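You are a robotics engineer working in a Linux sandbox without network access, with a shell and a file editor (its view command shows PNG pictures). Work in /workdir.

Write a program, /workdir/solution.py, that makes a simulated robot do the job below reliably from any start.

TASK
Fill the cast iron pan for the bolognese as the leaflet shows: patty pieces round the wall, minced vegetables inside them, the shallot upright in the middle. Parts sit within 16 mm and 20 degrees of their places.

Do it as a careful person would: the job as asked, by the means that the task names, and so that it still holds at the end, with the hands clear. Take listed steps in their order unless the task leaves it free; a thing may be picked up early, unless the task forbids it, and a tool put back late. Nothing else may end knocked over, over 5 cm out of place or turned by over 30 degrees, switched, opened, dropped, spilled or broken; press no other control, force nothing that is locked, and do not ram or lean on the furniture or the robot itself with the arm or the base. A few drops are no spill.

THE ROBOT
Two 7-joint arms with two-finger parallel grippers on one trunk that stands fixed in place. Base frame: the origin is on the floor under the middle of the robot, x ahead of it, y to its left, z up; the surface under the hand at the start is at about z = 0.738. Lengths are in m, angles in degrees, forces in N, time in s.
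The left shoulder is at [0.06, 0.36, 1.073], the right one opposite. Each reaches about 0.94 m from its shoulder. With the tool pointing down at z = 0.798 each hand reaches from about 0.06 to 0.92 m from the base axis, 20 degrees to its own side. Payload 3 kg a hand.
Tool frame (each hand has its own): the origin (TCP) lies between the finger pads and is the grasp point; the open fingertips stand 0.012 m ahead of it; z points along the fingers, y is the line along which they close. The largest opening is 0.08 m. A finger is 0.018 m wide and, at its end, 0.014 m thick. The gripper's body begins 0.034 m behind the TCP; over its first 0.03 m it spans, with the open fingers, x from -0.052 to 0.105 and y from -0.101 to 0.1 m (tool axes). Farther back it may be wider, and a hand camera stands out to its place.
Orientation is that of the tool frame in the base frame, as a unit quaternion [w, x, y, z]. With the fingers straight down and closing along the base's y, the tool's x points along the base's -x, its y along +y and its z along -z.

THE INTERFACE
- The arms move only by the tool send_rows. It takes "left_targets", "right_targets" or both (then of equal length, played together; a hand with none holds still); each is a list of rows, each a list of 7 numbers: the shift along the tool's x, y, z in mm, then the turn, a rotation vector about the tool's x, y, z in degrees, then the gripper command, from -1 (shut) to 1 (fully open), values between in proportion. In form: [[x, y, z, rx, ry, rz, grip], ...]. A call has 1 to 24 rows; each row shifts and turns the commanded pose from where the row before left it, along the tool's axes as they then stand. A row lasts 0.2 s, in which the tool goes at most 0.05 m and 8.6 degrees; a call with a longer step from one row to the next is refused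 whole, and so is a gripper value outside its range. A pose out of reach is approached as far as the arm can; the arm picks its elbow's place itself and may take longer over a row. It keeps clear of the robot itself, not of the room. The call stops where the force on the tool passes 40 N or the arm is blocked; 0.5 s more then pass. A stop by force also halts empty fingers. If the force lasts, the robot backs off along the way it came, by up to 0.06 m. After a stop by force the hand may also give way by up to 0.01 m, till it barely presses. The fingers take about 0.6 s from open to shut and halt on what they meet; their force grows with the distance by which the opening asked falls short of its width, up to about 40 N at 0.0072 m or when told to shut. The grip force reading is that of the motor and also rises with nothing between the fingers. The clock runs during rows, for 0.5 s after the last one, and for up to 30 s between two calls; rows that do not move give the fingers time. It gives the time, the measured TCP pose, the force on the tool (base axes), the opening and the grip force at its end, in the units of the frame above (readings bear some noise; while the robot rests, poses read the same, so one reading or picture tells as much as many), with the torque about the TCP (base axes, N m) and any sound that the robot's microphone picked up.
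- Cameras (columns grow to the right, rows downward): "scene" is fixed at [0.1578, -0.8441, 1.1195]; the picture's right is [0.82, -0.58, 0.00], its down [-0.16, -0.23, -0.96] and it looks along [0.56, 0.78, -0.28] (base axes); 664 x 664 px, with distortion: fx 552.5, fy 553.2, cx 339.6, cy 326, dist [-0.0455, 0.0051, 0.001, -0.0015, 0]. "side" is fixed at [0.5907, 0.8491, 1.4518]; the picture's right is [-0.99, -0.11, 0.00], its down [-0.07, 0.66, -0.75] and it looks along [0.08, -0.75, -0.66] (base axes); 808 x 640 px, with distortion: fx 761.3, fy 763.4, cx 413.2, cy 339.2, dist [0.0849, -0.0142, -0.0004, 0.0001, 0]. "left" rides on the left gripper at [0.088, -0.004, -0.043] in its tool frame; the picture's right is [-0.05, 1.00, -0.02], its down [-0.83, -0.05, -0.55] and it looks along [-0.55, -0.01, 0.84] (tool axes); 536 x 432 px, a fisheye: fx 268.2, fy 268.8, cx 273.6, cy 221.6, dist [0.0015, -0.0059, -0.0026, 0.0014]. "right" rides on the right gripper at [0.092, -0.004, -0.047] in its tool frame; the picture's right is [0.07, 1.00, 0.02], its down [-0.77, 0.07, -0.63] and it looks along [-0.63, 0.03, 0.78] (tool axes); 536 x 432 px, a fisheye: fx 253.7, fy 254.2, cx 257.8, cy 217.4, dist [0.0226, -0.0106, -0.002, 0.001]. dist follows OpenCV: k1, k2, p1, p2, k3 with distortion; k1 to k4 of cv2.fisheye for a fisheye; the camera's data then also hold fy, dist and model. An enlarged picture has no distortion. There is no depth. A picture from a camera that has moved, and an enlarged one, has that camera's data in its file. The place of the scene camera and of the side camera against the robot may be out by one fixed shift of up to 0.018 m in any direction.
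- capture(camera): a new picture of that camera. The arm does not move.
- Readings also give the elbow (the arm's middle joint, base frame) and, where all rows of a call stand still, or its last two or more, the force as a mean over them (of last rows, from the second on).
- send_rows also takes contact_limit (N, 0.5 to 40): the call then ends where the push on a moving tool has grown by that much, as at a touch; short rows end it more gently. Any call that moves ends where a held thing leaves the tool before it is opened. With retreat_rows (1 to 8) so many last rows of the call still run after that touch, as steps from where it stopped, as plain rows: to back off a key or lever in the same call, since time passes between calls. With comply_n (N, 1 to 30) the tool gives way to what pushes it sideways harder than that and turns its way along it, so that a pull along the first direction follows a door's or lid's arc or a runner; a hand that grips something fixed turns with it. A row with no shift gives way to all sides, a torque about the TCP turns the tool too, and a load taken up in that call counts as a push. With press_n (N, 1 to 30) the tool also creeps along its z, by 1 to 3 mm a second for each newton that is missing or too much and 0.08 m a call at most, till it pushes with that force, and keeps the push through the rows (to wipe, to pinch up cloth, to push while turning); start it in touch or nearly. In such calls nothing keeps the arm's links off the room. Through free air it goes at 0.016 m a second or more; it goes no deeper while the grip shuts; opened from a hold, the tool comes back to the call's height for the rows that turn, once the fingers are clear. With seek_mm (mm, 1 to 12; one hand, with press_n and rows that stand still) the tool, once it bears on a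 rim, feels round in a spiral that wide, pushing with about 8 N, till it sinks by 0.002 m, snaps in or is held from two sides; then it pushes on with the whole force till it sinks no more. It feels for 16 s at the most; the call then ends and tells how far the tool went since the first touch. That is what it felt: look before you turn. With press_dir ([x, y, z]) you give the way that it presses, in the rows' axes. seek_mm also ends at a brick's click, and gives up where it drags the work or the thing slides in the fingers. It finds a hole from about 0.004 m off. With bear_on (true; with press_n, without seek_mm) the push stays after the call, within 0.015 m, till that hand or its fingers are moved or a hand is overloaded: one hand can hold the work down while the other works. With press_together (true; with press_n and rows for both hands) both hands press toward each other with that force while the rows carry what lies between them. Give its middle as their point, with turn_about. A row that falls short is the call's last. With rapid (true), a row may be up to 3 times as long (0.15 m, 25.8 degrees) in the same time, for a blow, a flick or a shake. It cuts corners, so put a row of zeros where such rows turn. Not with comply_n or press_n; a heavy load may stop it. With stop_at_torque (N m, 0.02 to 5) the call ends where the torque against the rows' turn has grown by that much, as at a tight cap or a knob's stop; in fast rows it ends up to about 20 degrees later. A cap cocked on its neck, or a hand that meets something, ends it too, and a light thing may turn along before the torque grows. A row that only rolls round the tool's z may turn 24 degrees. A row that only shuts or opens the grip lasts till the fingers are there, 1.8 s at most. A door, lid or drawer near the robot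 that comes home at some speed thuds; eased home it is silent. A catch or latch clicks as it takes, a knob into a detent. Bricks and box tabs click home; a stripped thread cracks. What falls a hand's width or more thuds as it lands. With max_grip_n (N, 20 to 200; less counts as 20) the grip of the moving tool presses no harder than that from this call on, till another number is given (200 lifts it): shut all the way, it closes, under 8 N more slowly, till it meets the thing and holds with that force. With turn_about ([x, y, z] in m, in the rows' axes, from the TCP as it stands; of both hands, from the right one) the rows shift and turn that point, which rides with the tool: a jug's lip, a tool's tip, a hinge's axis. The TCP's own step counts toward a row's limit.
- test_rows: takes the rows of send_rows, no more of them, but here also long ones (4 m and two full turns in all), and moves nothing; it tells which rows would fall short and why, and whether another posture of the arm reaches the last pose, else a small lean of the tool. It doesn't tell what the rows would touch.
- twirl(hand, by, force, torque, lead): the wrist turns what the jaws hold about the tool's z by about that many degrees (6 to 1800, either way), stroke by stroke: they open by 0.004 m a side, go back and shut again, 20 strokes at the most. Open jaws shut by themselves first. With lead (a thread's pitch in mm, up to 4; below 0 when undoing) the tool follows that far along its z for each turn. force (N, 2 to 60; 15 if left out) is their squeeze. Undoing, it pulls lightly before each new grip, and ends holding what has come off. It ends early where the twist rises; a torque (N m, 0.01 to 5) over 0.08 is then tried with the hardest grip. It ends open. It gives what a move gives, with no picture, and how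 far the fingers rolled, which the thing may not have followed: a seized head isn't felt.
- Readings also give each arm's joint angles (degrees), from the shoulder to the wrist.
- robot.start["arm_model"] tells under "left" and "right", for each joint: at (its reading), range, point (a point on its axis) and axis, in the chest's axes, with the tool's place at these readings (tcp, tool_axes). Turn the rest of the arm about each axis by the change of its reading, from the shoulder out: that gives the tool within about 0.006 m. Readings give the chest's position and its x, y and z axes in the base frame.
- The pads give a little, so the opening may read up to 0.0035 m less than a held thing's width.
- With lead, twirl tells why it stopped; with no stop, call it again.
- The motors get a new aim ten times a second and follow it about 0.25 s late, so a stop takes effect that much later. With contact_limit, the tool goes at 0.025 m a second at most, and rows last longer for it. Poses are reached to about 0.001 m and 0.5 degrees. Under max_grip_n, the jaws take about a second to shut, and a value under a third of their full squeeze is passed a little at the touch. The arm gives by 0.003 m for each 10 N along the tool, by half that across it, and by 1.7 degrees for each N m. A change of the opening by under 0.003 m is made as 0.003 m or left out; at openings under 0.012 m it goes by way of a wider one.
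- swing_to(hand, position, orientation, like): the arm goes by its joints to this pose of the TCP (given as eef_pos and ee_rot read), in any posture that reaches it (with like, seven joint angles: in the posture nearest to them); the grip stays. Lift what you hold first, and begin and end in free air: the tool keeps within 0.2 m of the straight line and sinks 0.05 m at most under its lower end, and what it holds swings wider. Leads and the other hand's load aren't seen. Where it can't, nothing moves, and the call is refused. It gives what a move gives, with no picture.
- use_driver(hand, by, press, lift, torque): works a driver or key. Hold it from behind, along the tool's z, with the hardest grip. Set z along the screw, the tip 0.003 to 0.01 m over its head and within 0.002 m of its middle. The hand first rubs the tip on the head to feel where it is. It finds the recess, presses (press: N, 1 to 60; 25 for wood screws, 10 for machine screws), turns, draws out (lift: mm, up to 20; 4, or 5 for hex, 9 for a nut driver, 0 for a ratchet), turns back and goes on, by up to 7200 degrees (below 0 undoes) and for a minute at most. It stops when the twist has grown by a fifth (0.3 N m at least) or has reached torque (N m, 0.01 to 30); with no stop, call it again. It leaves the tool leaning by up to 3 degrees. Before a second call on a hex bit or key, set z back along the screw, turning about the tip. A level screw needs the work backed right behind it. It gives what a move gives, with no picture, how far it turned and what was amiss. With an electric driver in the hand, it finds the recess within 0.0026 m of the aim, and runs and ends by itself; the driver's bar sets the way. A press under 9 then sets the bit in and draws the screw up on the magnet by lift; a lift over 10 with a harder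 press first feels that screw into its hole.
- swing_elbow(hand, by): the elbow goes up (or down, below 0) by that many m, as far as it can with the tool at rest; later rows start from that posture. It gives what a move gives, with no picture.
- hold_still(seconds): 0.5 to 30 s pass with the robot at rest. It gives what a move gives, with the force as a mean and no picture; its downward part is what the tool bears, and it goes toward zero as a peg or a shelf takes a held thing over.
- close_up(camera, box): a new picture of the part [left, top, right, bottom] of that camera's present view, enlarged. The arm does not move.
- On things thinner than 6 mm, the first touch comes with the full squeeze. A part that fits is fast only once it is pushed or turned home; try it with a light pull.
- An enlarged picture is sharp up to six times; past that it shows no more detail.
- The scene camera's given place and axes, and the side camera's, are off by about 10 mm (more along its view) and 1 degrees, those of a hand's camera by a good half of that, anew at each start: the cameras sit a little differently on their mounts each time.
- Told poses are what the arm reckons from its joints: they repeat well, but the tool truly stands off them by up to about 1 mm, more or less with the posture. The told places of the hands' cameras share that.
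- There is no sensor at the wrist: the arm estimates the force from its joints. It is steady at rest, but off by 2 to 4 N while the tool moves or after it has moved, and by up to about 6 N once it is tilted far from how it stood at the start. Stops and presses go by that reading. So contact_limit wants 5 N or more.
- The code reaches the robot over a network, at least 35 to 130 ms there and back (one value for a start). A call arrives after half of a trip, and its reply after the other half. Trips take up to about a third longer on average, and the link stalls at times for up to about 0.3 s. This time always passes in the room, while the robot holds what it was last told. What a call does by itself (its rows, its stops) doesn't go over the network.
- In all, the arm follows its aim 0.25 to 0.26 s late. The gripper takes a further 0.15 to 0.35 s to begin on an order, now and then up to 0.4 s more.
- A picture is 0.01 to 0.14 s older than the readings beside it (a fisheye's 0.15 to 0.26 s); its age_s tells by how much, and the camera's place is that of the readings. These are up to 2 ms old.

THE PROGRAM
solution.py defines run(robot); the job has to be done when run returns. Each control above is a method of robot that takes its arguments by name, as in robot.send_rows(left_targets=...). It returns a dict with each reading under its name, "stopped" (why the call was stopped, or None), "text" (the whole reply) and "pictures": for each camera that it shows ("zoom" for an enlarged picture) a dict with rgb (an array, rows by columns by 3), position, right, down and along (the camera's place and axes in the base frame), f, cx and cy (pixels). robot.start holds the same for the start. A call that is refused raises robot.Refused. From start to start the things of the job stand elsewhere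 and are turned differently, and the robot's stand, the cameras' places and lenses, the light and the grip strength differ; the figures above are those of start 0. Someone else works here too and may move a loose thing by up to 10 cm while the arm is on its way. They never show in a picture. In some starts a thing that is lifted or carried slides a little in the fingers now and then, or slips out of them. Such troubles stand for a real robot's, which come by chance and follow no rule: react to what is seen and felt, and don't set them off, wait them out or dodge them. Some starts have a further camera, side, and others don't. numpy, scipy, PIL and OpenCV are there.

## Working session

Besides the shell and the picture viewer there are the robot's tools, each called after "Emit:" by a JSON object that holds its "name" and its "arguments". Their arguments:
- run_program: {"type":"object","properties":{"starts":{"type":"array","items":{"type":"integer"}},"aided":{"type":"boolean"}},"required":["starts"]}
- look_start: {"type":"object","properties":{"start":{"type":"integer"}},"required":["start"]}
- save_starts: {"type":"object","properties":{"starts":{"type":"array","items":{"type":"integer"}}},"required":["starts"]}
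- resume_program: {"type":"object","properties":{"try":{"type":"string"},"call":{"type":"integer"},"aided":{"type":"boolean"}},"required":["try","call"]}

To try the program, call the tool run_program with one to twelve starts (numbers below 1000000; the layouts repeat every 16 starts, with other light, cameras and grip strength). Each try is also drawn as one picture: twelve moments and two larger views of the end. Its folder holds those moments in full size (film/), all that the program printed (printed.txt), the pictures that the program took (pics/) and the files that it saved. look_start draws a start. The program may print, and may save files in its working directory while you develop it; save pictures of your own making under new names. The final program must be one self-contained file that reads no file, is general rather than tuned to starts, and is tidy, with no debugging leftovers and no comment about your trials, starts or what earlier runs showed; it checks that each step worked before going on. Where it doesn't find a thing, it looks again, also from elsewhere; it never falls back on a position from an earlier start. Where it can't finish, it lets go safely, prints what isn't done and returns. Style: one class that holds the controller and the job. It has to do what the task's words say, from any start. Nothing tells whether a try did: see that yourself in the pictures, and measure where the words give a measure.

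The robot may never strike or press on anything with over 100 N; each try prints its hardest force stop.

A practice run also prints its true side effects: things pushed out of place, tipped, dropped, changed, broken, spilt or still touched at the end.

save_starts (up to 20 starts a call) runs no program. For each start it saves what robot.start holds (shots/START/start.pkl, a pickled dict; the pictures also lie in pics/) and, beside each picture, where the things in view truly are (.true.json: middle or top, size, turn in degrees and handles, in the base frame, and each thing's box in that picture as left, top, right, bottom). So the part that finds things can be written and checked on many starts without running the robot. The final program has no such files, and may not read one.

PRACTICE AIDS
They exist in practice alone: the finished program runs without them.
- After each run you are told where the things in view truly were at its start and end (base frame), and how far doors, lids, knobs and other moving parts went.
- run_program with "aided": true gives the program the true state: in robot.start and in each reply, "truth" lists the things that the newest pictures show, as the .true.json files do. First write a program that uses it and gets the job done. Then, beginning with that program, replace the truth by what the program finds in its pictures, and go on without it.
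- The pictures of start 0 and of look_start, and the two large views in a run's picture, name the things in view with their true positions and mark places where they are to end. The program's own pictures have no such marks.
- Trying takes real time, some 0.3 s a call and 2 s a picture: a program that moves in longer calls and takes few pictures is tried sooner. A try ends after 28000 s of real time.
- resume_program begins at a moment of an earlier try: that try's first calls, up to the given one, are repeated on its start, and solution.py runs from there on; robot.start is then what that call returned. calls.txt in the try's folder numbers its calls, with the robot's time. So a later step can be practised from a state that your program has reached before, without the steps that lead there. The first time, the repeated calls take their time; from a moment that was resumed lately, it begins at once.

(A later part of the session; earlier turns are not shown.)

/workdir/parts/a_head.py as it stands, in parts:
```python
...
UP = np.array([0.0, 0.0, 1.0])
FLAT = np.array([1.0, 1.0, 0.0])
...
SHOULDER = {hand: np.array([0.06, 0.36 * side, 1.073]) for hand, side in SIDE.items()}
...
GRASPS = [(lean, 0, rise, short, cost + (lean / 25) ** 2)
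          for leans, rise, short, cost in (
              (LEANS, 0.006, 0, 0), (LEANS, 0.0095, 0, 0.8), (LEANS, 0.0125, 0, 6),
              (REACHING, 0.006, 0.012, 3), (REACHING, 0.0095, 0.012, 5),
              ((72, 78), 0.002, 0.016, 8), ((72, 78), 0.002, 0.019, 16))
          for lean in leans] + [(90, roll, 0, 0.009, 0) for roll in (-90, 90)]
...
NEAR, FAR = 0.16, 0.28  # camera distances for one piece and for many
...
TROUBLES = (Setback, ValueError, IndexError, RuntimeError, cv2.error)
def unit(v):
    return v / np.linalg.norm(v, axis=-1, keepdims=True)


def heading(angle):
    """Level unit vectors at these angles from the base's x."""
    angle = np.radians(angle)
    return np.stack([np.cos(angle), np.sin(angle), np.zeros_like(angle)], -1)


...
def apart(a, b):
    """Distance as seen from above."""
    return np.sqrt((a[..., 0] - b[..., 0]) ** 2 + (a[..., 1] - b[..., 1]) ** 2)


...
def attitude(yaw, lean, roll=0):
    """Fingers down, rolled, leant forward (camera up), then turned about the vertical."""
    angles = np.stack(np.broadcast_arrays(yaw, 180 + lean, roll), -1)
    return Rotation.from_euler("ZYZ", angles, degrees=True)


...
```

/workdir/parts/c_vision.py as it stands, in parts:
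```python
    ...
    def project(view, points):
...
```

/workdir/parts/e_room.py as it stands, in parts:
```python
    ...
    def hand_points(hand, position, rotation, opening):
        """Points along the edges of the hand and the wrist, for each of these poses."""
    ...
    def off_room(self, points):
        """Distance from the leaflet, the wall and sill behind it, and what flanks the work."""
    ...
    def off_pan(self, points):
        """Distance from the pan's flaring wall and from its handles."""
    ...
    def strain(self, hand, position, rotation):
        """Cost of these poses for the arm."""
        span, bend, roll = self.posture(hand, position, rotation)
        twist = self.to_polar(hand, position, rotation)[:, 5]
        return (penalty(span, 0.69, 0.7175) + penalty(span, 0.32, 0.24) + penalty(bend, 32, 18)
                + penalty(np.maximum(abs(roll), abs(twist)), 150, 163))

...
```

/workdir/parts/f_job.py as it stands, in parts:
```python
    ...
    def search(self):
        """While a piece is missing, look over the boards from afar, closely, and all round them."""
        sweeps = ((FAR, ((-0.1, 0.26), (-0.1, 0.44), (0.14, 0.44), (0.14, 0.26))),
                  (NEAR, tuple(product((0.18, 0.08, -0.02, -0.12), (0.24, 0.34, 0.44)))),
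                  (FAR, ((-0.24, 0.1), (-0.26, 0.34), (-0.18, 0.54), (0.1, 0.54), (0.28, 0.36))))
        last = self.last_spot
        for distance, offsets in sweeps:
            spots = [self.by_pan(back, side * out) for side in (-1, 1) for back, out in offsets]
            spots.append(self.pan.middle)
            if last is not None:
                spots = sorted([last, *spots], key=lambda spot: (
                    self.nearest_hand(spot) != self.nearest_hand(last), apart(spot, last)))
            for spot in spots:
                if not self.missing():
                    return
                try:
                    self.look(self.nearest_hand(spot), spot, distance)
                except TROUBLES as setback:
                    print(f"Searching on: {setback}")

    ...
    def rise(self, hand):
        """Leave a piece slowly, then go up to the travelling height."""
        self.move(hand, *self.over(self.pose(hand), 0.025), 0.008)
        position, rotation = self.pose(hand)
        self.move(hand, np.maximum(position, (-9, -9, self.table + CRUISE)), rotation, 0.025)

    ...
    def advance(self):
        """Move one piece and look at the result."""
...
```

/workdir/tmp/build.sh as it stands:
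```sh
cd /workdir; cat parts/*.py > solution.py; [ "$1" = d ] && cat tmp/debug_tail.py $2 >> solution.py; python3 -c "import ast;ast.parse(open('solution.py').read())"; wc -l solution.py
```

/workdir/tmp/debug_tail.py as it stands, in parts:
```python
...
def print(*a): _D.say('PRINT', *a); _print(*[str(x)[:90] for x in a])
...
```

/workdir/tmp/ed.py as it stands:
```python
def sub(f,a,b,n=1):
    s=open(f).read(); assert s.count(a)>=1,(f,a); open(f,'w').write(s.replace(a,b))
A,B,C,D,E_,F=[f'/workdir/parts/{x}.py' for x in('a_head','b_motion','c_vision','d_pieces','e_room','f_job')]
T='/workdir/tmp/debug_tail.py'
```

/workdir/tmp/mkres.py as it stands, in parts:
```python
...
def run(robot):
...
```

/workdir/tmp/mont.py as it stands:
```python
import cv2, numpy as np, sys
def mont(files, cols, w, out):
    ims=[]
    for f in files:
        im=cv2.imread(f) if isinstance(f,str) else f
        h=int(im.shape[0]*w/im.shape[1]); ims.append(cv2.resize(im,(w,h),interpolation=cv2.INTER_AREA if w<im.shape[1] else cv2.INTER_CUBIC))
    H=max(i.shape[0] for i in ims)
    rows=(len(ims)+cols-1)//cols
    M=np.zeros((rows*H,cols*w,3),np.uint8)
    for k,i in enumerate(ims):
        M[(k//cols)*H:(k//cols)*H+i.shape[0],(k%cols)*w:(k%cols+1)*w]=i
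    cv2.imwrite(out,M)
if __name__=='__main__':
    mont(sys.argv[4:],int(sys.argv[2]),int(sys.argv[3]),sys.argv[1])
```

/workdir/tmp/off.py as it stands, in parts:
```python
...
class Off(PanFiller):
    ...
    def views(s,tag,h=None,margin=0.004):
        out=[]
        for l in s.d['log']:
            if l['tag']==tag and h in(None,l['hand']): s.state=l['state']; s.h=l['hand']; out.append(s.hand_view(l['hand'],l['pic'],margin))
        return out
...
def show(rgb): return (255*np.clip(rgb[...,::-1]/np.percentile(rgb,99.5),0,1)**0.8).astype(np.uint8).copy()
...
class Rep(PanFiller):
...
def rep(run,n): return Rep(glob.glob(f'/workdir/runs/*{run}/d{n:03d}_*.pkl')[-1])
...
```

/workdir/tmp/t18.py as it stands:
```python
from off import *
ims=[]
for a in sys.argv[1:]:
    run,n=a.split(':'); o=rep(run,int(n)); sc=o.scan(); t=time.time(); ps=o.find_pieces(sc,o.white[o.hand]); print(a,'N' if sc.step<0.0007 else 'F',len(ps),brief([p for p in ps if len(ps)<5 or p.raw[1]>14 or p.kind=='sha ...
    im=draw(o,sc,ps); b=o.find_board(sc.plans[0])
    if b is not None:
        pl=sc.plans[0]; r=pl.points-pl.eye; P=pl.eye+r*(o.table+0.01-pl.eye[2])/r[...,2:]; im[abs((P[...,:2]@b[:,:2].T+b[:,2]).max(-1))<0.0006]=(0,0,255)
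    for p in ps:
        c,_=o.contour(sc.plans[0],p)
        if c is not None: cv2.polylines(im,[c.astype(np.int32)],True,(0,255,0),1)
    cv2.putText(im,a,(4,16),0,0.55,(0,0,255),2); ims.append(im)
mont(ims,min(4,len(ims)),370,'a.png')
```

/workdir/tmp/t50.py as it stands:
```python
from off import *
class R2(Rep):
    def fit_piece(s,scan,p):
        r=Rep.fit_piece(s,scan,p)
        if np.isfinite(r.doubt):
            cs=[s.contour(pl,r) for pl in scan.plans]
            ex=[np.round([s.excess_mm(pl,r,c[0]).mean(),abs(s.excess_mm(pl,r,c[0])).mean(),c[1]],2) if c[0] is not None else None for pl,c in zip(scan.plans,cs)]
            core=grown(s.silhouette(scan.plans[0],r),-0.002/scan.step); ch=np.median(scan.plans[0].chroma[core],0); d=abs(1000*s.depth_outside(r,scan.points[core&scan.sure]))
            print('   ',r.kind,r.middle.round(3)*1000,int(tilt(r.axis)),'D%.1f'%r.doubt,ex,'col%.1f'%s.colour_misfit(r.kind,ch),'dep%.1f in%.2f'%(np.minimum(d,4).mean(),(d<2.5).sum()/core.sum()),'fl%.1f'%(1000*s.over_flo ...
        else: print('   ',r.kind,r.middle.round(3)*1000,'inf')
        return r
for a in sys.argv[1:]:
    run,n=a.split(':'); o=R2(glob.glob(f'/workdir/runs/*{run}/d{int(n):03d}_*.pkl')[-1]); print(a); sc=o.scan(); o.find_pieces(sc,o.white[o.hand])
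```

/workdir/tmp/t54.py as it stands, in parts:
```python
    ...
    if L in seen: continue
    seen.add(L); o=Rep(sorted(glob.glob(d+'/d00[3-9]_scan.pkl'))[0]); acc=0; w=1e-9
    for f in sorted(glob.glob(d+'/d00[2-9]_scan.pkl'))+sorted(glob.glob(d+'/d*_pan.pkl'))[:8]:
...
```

```bash
cd /workdir/tmp; export OMP_NUM_THREADS=1 OPENBLAS_NUM_THREADS=1; cat > t55.py <<'E'
from off import *
ims=[]
for n in (189,190,191,193):
    o=rep('026_start314',n); v=o.view or o.views[0]; im=show(v.rgb); cv2.putText(im,str(n),(4,26),0,0.9,(0,0,255),2); ims.append(im)
mont(ims,4,380,'a.png')
o=rep('026_start314',193); p=[p for p in o.pieces if p.kind=='shallot'][0]; c=o.leaflet
print(p.middle,c.foot,c.axes[0],c.half,(p.middle-c.foot)@c.axes[0],(p.middle-c.foot)@unit(c.axes[1]*FLAT),apart(p.middle,SHOULDER['left']))
grid=np.array([(y,*g) for y in range(0,360,5) for g in GRASPS]); yaw,lean,roll,rise,short,_=grid.T; r=attitude(yaw,lean,roll); pos=p.middle+rise[:,None]*UP-short[:,None]*r.apply(UP)*FLAT
st=o.strain('left',pos,r); P=o.hand_points('left',pos,r,0.038); ro=o.off_room(P).min(1); pa=o.off_pan(P).min(1); ok=np.isfinite(st)
print(ok.sum(),(ok&(pa>0.002)).sum())
for j in np.argsort(-np.where(ok&(pa>0.002),ro,-9))[:5]: print(grid[j],ro[j]*1000,pa[j]*1000,st[j], r[j].inv().apply(P[j][o.off_room(P[j]).argmin()]-pos[j])*1000)
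E
python3 t55.py
```

```text
[0.95 0.11 0.77] [ 0.86 -0.13  0.74] [ 0.16  0.99 -0.  ] 0.20736894301559966 0.24695481275623987 0.05452575392713133 0.9244165834848994
0 0
[  0.   -36.     0.     0.01   0.     2.07] -20.33554749149112 4.9501788700195 inf [ -19.  -101.   -36.5]
[  0.   -30.     0.     0.01   0.     1.44] -23.791682157047507 22.866356899148755 inf [ -19.  -101.   -36.5]
[  0.   -24.     0.     0.01   0.     0.92] -27.490572788540184 46.84659176328128 inf [ -19.  -101.   -36.5]
[  0.   -18.     0.     0.01   0.     0.52] -31.39160286241101 69.56005693080517 inf [ -19.  -101.   -36.5]
[  0.   -12.     0.     0.01   0.     0.23] -35.45218372168947 79.56656842607332 inf [ -19.  -101.   -36.5]
```

View /workdir/tmp/a.png

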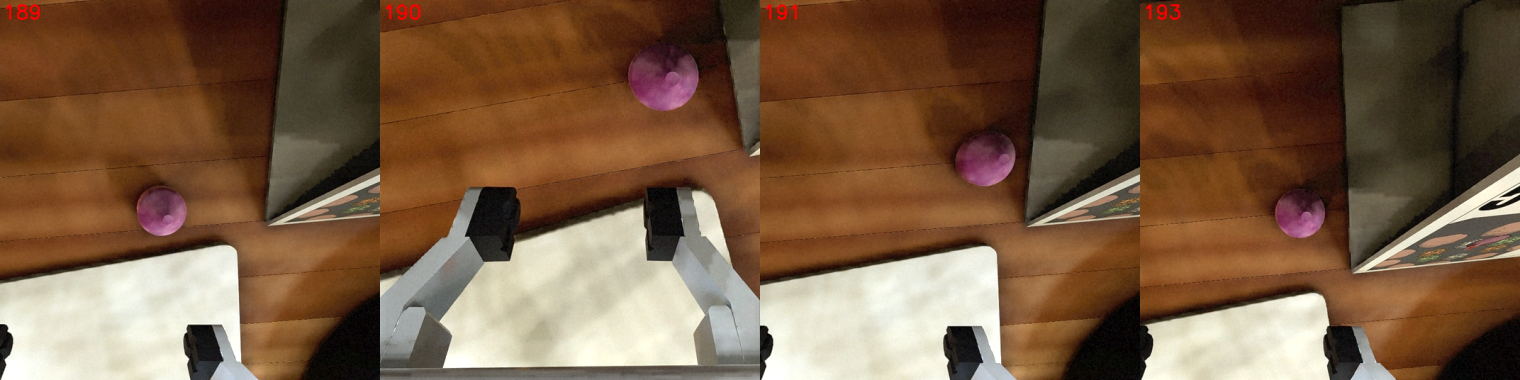

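```bash
cd /workdir/tmp; export OMP_NUM_THREADS=1 OPENBLAS_NUM_THREADS=1; python3 - <<'E'
from ed import *
sub(F,'''        """While a piece is missing, look over the boards from afar, closely, and all round them."""
        sweeps = ((FAR, ((-0.1, 0.26), (-0.1, 0.44), (0.14, 0.44), (0.14, 0.26))),
                  (NEAR, tuple(product((0.18, 0.08, -0.02, -0.12), (0.24, 0.34, 0.44)))),
                  (FAR, ((-0.24, 0.1), (-0.26, 0.34), (-0.18, 0.54), (0.1, 0.54), (0.28, 0.36))))
        last = self.last_spot
        for distance, offsets in sweeps:
''','''        """While a piece is missing, look over the boards, then more closely, then farther out."""
        boards = [(-0.1, 0.26), (-0.1, 0.44), (0.14, 0.44), (0.14, 0.26)]
        closely = list(product((0.18, 0.08, -0.02, -0.12), (0.24, 0.34, 0.44)))
        round_pan = list((self.pan.radius + 0.025) * heading(np.arange(18, 180, 36))[:, :2])
        beyond = [(-0.24, 0.1), (-0.26, 0.34), (-0.18, 0.54), (0.1, 0.54), (0.28, 0.36)]
        last = self.last_spot
        for distance, offsets in ((FAR, boards), (NEAR, closely + round_pan), (FAR, beyond)):
''')
E
PRE="    s.last_spot = s.pan.middle" python3 mkres.py 026_start318 24
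```

```text
1478 solution.py
026_start318 243 398.2
```

```bash
cd /workdir/tmp; python3 - <<'E'
s=open('mkres.py').read()
s=s.replace("    s.run()\n","""    if {os.environ.get("ROUNDS","0")}:
        for _ in range({os.environ.get("ROUNDS","0")}):
            try: s.advance()
            except TROUBLES as e: print(e); s.setbacks += 1; s.unfound = 0; s.fresh = []
        return
    s.run()
""")
open('mkres.py','w').write(s)
E
ROUNDS=1 PRE="    s.last_spot = s.pan.middle; s.search(); s.pieces = [p for p in s.pieces if apart(p.middle, s.pan.middle) < 0.19]; s.unfound = 17" python3 mkres.py 026_start318 24
```

```text
1483 solution.py
026_start318 243 398.2
```

Emit:
{"name": "resume_program", "arguments": {"try": "026_start318", "call": 243}}

```text
start 318: the program ran to its end; ended at 905 s after 364 calls; force stops 0; side effects: none; picture: runs/027_start318/film.png
truly, at the start (base frame, m): cast iron pan middle [0.723, -0.09, 0.776], turned -96.0 degrees; patty piece middle [0.906, -0.355, 0.768], turned -31.0 degrees; patty piece middle [0.642, 0.338, 0.768], turned 68.0 degrees; patty piece middle [0.674, -0.417, 0.768], turned 109.0 degrees; patty piece middle [0.591, 0.25, 0.768], turned 108.0 degrees; patty piece middle [0.749, -0.517, 0.768], turned -14.0 degrees; patty piece middle [0.588, 0.161, 0.768], turned -139.0 degrees; patty piece middle [0.634, -0.373, 0.768], turned -67.0 degrees; patty piece middle [0.682, 0.129, 0.768], turned 165.0 degrees; patty piece middle [0.719, -0.317, 0.768], turned 22.0 degrees; patty piece middle [0.65, 0.199, 0.768], turned -112.0 degrees; minced carrot portion middle [0.745, 0.26, 0.767], turned -51.0 degrees; minced celery portion middle [0.816, 0.286, 0.767], turned -45.0 degrees; minced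 onion portion middle [0.663, -0.541, 0.767], turned 24.0 degrees; minced carrot portion middle [0.692, -0.501, 0.767], turned 12.0 degrees; minced celery portion middle [0.759, 0.394, 0.758], turned -72.0 degrees
truly, at the end (base frame, m): cast iron pan middle [0.723, -0.09, 0.776], turned -96.0 degrees; patty piece middle [0.713, -0.189, 0.763], turned -112.0 degrees; patty piece middle [0.629, -0.111, 0.763], turned 29.0 degrees; patty piece middle [0.722, -0.246, 0.759], turned -84.0 degrees; patty piece middle [0.674, -0.005, 0.763], turned 88.0 degrees; patty piece middle [0.749, -0.517, 0.768], turned -14.0 degrees; patty piece middle [0.588, 0.161, 0.768], turned -139.0 degrees; patty piece middle [0.634, -0.373, 0.768], turned -67.0 degrees; patty piece middle [0.682, 0.129, 0.768], turned 165.0 degrees; patty piece middle [0.719, -0.317, 0.768], turned 22.0 degrees; patty piece middle [0.651, 0.199, 0.768], turned -112.0 degrees; minced carrot portion middle [0.745, 0.26, 0.767], turned -51.0 degrees; minced celery portion middle [0.816, 0.286, 0.767], turned -45.0 degrees; minced onion portion middle [0.663, -0.541, 0.767], turned 24.0 degrees; minced carrot portion middle [0.692, -0.501, 0.767], turned 12.0 degrees; minced celery portion middle [0.759, 0.394, 0.758], turned -72.0 degrees
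no piece can be brought to an open place
```

```bash
cd /workdir; cut -c1-150 runs/027*/log.txt | grep -v "s $" | head -14; tail -4 runs/027*/log.txt | cut -c1-150
```

```text
[398] MOUNT {'right': array([ 0.006,  0.003, -0.003, -0.006,  0.004, -0.01 ]), 'left': array([-0.   ,  0.003, -0.013,  0.008, -0.002,  0.004])}
[405] LOOK d1 F 0.3s pa(0.627,-0.111 z4.9 t2 D1.1) pa(0.713,-0.189 z5.1 t5 D1.4) pa(0.672,-0.006 z5.3 t3 D1.6)
[412] LOOK d2 F 0.3s pa(0.627,-0.112 z5.1 t1 D1.0) pa(0.713,-0.190 z5.0 t5 D1.5) pa(0.673,-0.007 z5.0 t9 D1.7)
[420] LOOK d3 F 1.1s ca(0.692,-0.503 z9.3 t6 D1.1) on(0.664,-0.541 z9.4 t1 D1.3) pa(0.632,-0.372 z8.9 t6 D1.3) pa(0.717,-0.315 z8.9 t11 D1.5)
[429] LOOK d4 F 0.6s on(0.848,-0.287 z7.9 t11 D2.3)
[436] LOOK d5 F 1.9s ca(0.691,-0.502 z9.8 t2 D1.1) pa(0.632,-0.371 z10.4 t2 D1.2) pa(0.748,-0.516 z8.8 t17 D1.3) on(0.665,-0.540 z9.7 t6 D1.5)
[458] LOOK d7 F 1.1s ca(0.745,0.261 z7.8 t4 D0.9) pa(0.684,0.127 z8.9 t4 D1.1) pa(0.589,0.161 z8.4 t3 D1.3) pa(0.652,0.200 z8.2 t2 D1.3)
[466] LOOK d8 F 1.3s ca(0.745,0.260 z9.8 t16 D0.8) ce(0.815,0.287 z9.0 t5 D0.9) sh(0.854,0.345 z10.1 t0 D1.2)
[476] LOOK d9 F 0.8s ca(0.744,0.260 z10.7 t5 D0.8) ce(0.759,0.395 z1.1 t2 D1.2)
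[484] LOOK d10 F 0.7s ca(0.744,0.260 z9.4 t10 D0.9) ce(0.815,0.286 z9.7 t9 D1.0) ce(0.759,0.395 z-0.9 t8 D1.4) sh(0.855,0.346 z10.1 t0 D1.1)
[514] ELBOW right [  -6.   58.   29.   72.  -44.   40. -143.] [   6.   54.   12.   74.  -24.   35. -152.] None [ 0.   0.1 -0.1] 0.1
[545] LOOK d17 N 0.1s on(0.849,-0.287 z10.0 t1 D1.0)
[552] LOOK d18 N 0.1s pa(0.716,-0.317 z10.1 t5 D0.8)
[568] LOOK d20 N 0.1s pa(0.716,-0.316 z10.5 t2 D1.1)
[879] LOOK d57 F 0.4s ce(0.759,0.394 z1.6 t9 D1.0) sh(0.855,0.346 z10.2 t0 D1.1)
[887] LOOK d58 F 5.6s 
[905] LOOK d59 N 0.0s 
[905] PRINT no piece can be brought to an open place
```

```bash
cd /workdir/tmp; export OMP_NUM_THREADS=1 OPENBLAS_NUM_THREADS=1; python3 t18.py 027_start318:13 027_start318:14 027_start318:15 027_start318:16 027_start318:17 027_start318:18 027_start318:19 027_start318:3| cut -c1-100; python3 t50.py 027_start318:13 027_start318:14 027_start318:15 027_start318:16| cut -c1-200
```

```text
027_start318:13 N 0 
027_start318:14 N 0 
027_start318:15 N 0 
027_start318:16 N 0 
027_start318:17 N 1 on(0.849,-0.287 z10.0 t1 D1.0)
027_start318:18 N 1 pa(0.716,-0.317 z10.1 t5 D0.8)
027_start318:19 N 0 
027_start318:3 F 4 ca(0.692,-0.503 z9.3 t6 D1.1) on(0.664,-0.541 z9.4 t1 D1.3) pa(0.632,-0.372 z8.9 
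027_start318:13
027_start318:14
027_start318:15
027_start318:16
```

View /workdir/tmp/a.png

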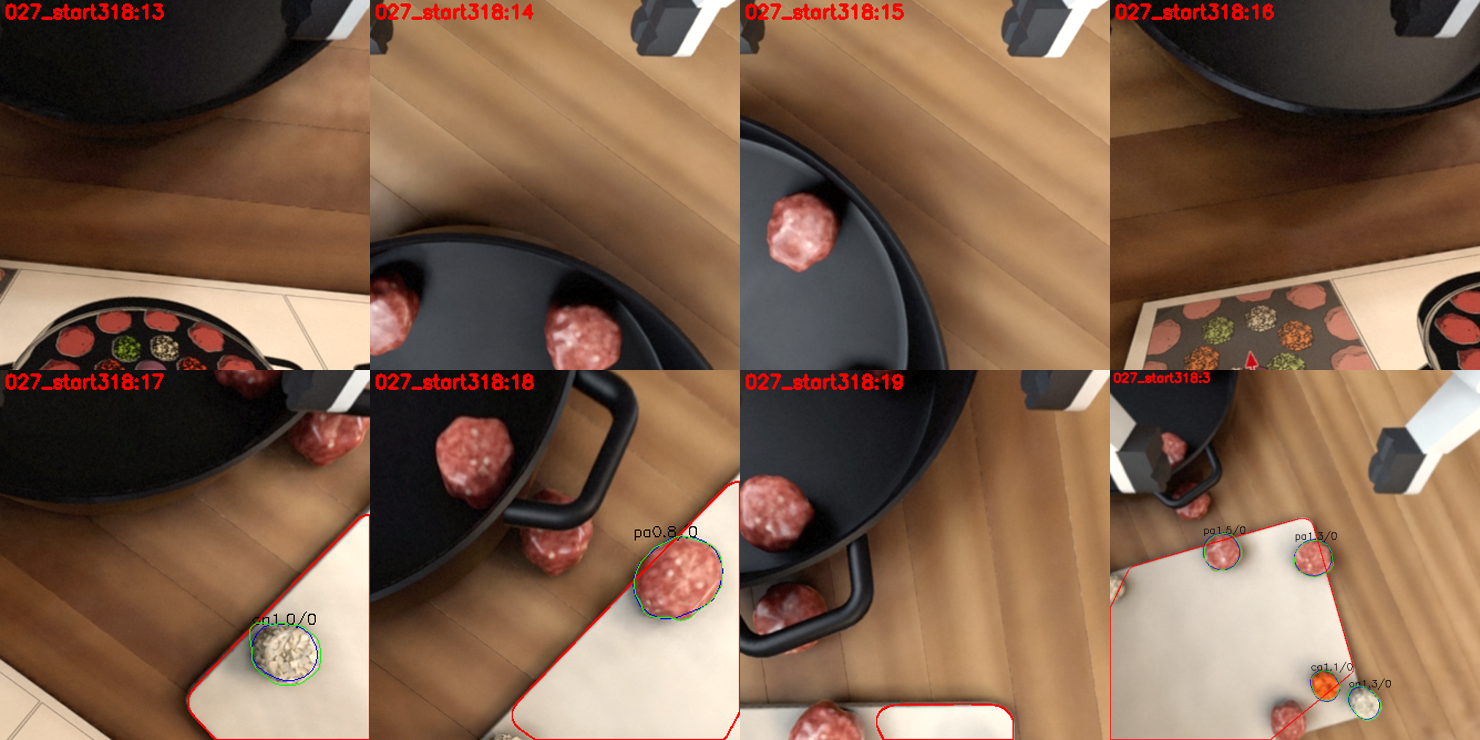

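```bash
cd /workdir/runs; grep -A1 "STOP.*force on the tool" 0{18,19,20,24,26}*/log.txt | grep CREEP | awk -F'[][]' '$2>100' | cut -c1-130; grep -h -A1 "STOP.*force on the tool" 0{20,24}*/log.txt | grep CREEP | awk -F'[][]' '$2<100{printf "%s|%s; ", $6,$8}' | cut -c1-900; cat 0{18,19,20,24,26}*/log.txt | grep -c CREEP; cd ../tmp; python3 - <<'E'
from off import *
ims=[]
for n in (142,143,144):
    o=rep('026_start311',n); v=o.view or o.views[0]; im=show(v.rgb); cv2.putText(im,str(n),(4,26),0,0.9,(0,0,255),2); ims.append(im)
mont(ims,3,380,'a.png')
E
```

```text
019_start227/log.txt-[196] CREEP [-0.2 -0.3 28.5] [ 0.  -0.2 -0.7] 0.2 [-0.2, -0.1, 2.4]
019_start237/log.txt-[324] CREEP [-0.2  0.  32.3] [-0.3  0.2  9.7] 0.1 [-0.6, 0.3, 1.9]
020_start259/log.txt-[985] CREEP [ 0.4 -0.1 27.7] [0.6 0.5 3.4] 1.1 [-0.1, 0.3, 0.7]
020_start267/log.txt-[350] CREEP [ 0.1  0.8 28.4] [-0.1 -0.1 -0.7] 0.1 [0.5, 0.0, 0.3]
020_start267/log.txt-[759] CREEP [ 0.5  0.6 27.9] [ 0.1 -0.1 -0.3] 0.2 [-0.1, -0.7, 2.0]
020_start275/log.txt-[1024] CREEP [ 0.  -0.3 27.7] [ 0.6 -1.2  3.4] 0.8 [-0.5, -0.6, -0.9]
026_start311/log.txt-[940] CREEP [ 0.6 -0.  27.4] [-0.6  0.3 19.3] 0.5 [1.6, 1.7, 0.7]
026_start311/log.txt-[1448] CREEP [-0.6  0.1 33.2] [ 0.3  0.8 14.3] 0.5 [1.3, 1.3, 1.6]
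 0.1  0.1 27. |0.8, -0.4, 0.3;  0.9  0.9 35.3|0.6, 2.5, -3.6;  0.6 -0.2 21.4|-0.2, -1.6, 1.4; -0.7  0.9 21.4|0.2, 0.5, 1.7;  0.2  0.2 34.5|0.1, 0.3, 0.1;  0.8  0.7 30.8|0.1, -0.2, -0.5;  0.7  0.7 22.8|-1.1, -0.5, 2.3; -0.5  1.6 35.9|-1.2, 0.0, -0.4;  0.  -0.5 35.9|-0.2, 0.7, 0.7;  1.3  0.9 27.3|0.5, 0.0, 2.0;  0.  -0.3 35. |-0.4, -0.4, 0.8; -0.1 -1.1 21.5|1.1, -0.4, 1.4;  0.4  0.6 27.1|-0.3, -0.8, 0.7;  1.3  0.2 35.3|-0.3, 0.2, 0.8;  0.  -0.1 21.4|-0.1, -0.2, 0.0; -0.8  1.  34.1|-0.6, 1.6, 1.1;  0.5 -0.8 26.8|-0.6, -0.4, 0.7;  1.   0.6 30.4|-1.2, -1.0, 1.0; -0.2 -0.  34.4|-0.8, -1.1, -0.5; -0.4  0.3 28.4|-4.0, 0.8, 1.4; -0.2 -0.5 31.4|1.8, -2.0, 3.4; -1.5 -0.  32.9|1.5, -1.4, 2.5;  0.4  0.6 21.1|1.1, 0.7, 1.3;  0.5  1.2 19.9|0.2, 0.7, 1.5; 
1881
```

View /workdir/tmp/a.png

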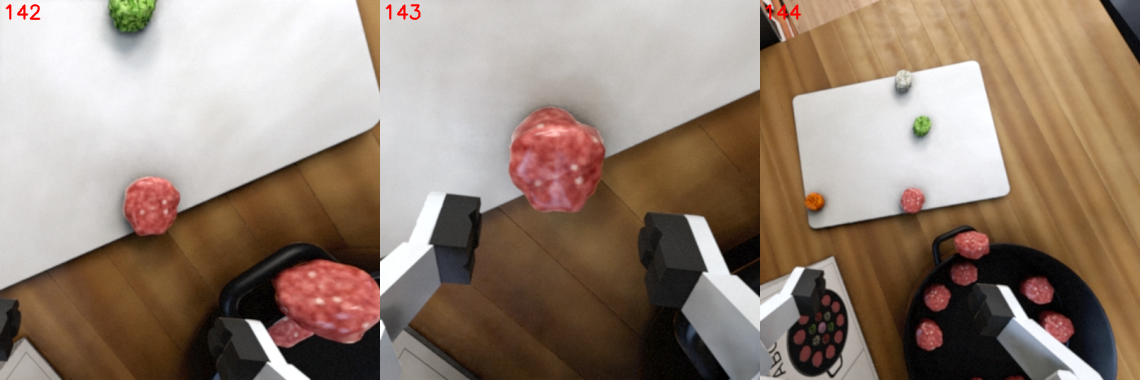

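```bash
cd /workdir/tmp; export OMP_NUM_THREADS=1 OPENBLAS_NUM_THREADS=1; python3 - <<'E'
from off import *
ims=[]
for d in sorted(glob.glob('/workdir/runs/02[46]*')):
    o=Rep(sorted(glob.glob(d+'/d00[3-9]_scan.pkl'))[0]); v=Rep(d+'/d001_scan.pkl').views[0]; c=o.leaflet
    u,w=np.meshgrid(np.linspace(1,-1,400),np.linspace(1.4,0,280)); P=c.foot+c.half*(u[...,None]*c.axes[0]+w[...,None]*c.axes[1])
    im=show(cv2.remap(v.rgb,o.project(v,P),None,cv2.INTER_CUBIC)/o.white['right']); cv2.putText(im,d[-3:],(4,16),0,0.55,(0,0,255),2); ims.append(im)
cv2.imwrite('a.png',np.vstack([np.hstack(ims[i:i+4]) for i in range(0,20,4)]))
E
sh build.sh d
```

```text
1463 solution.py
```

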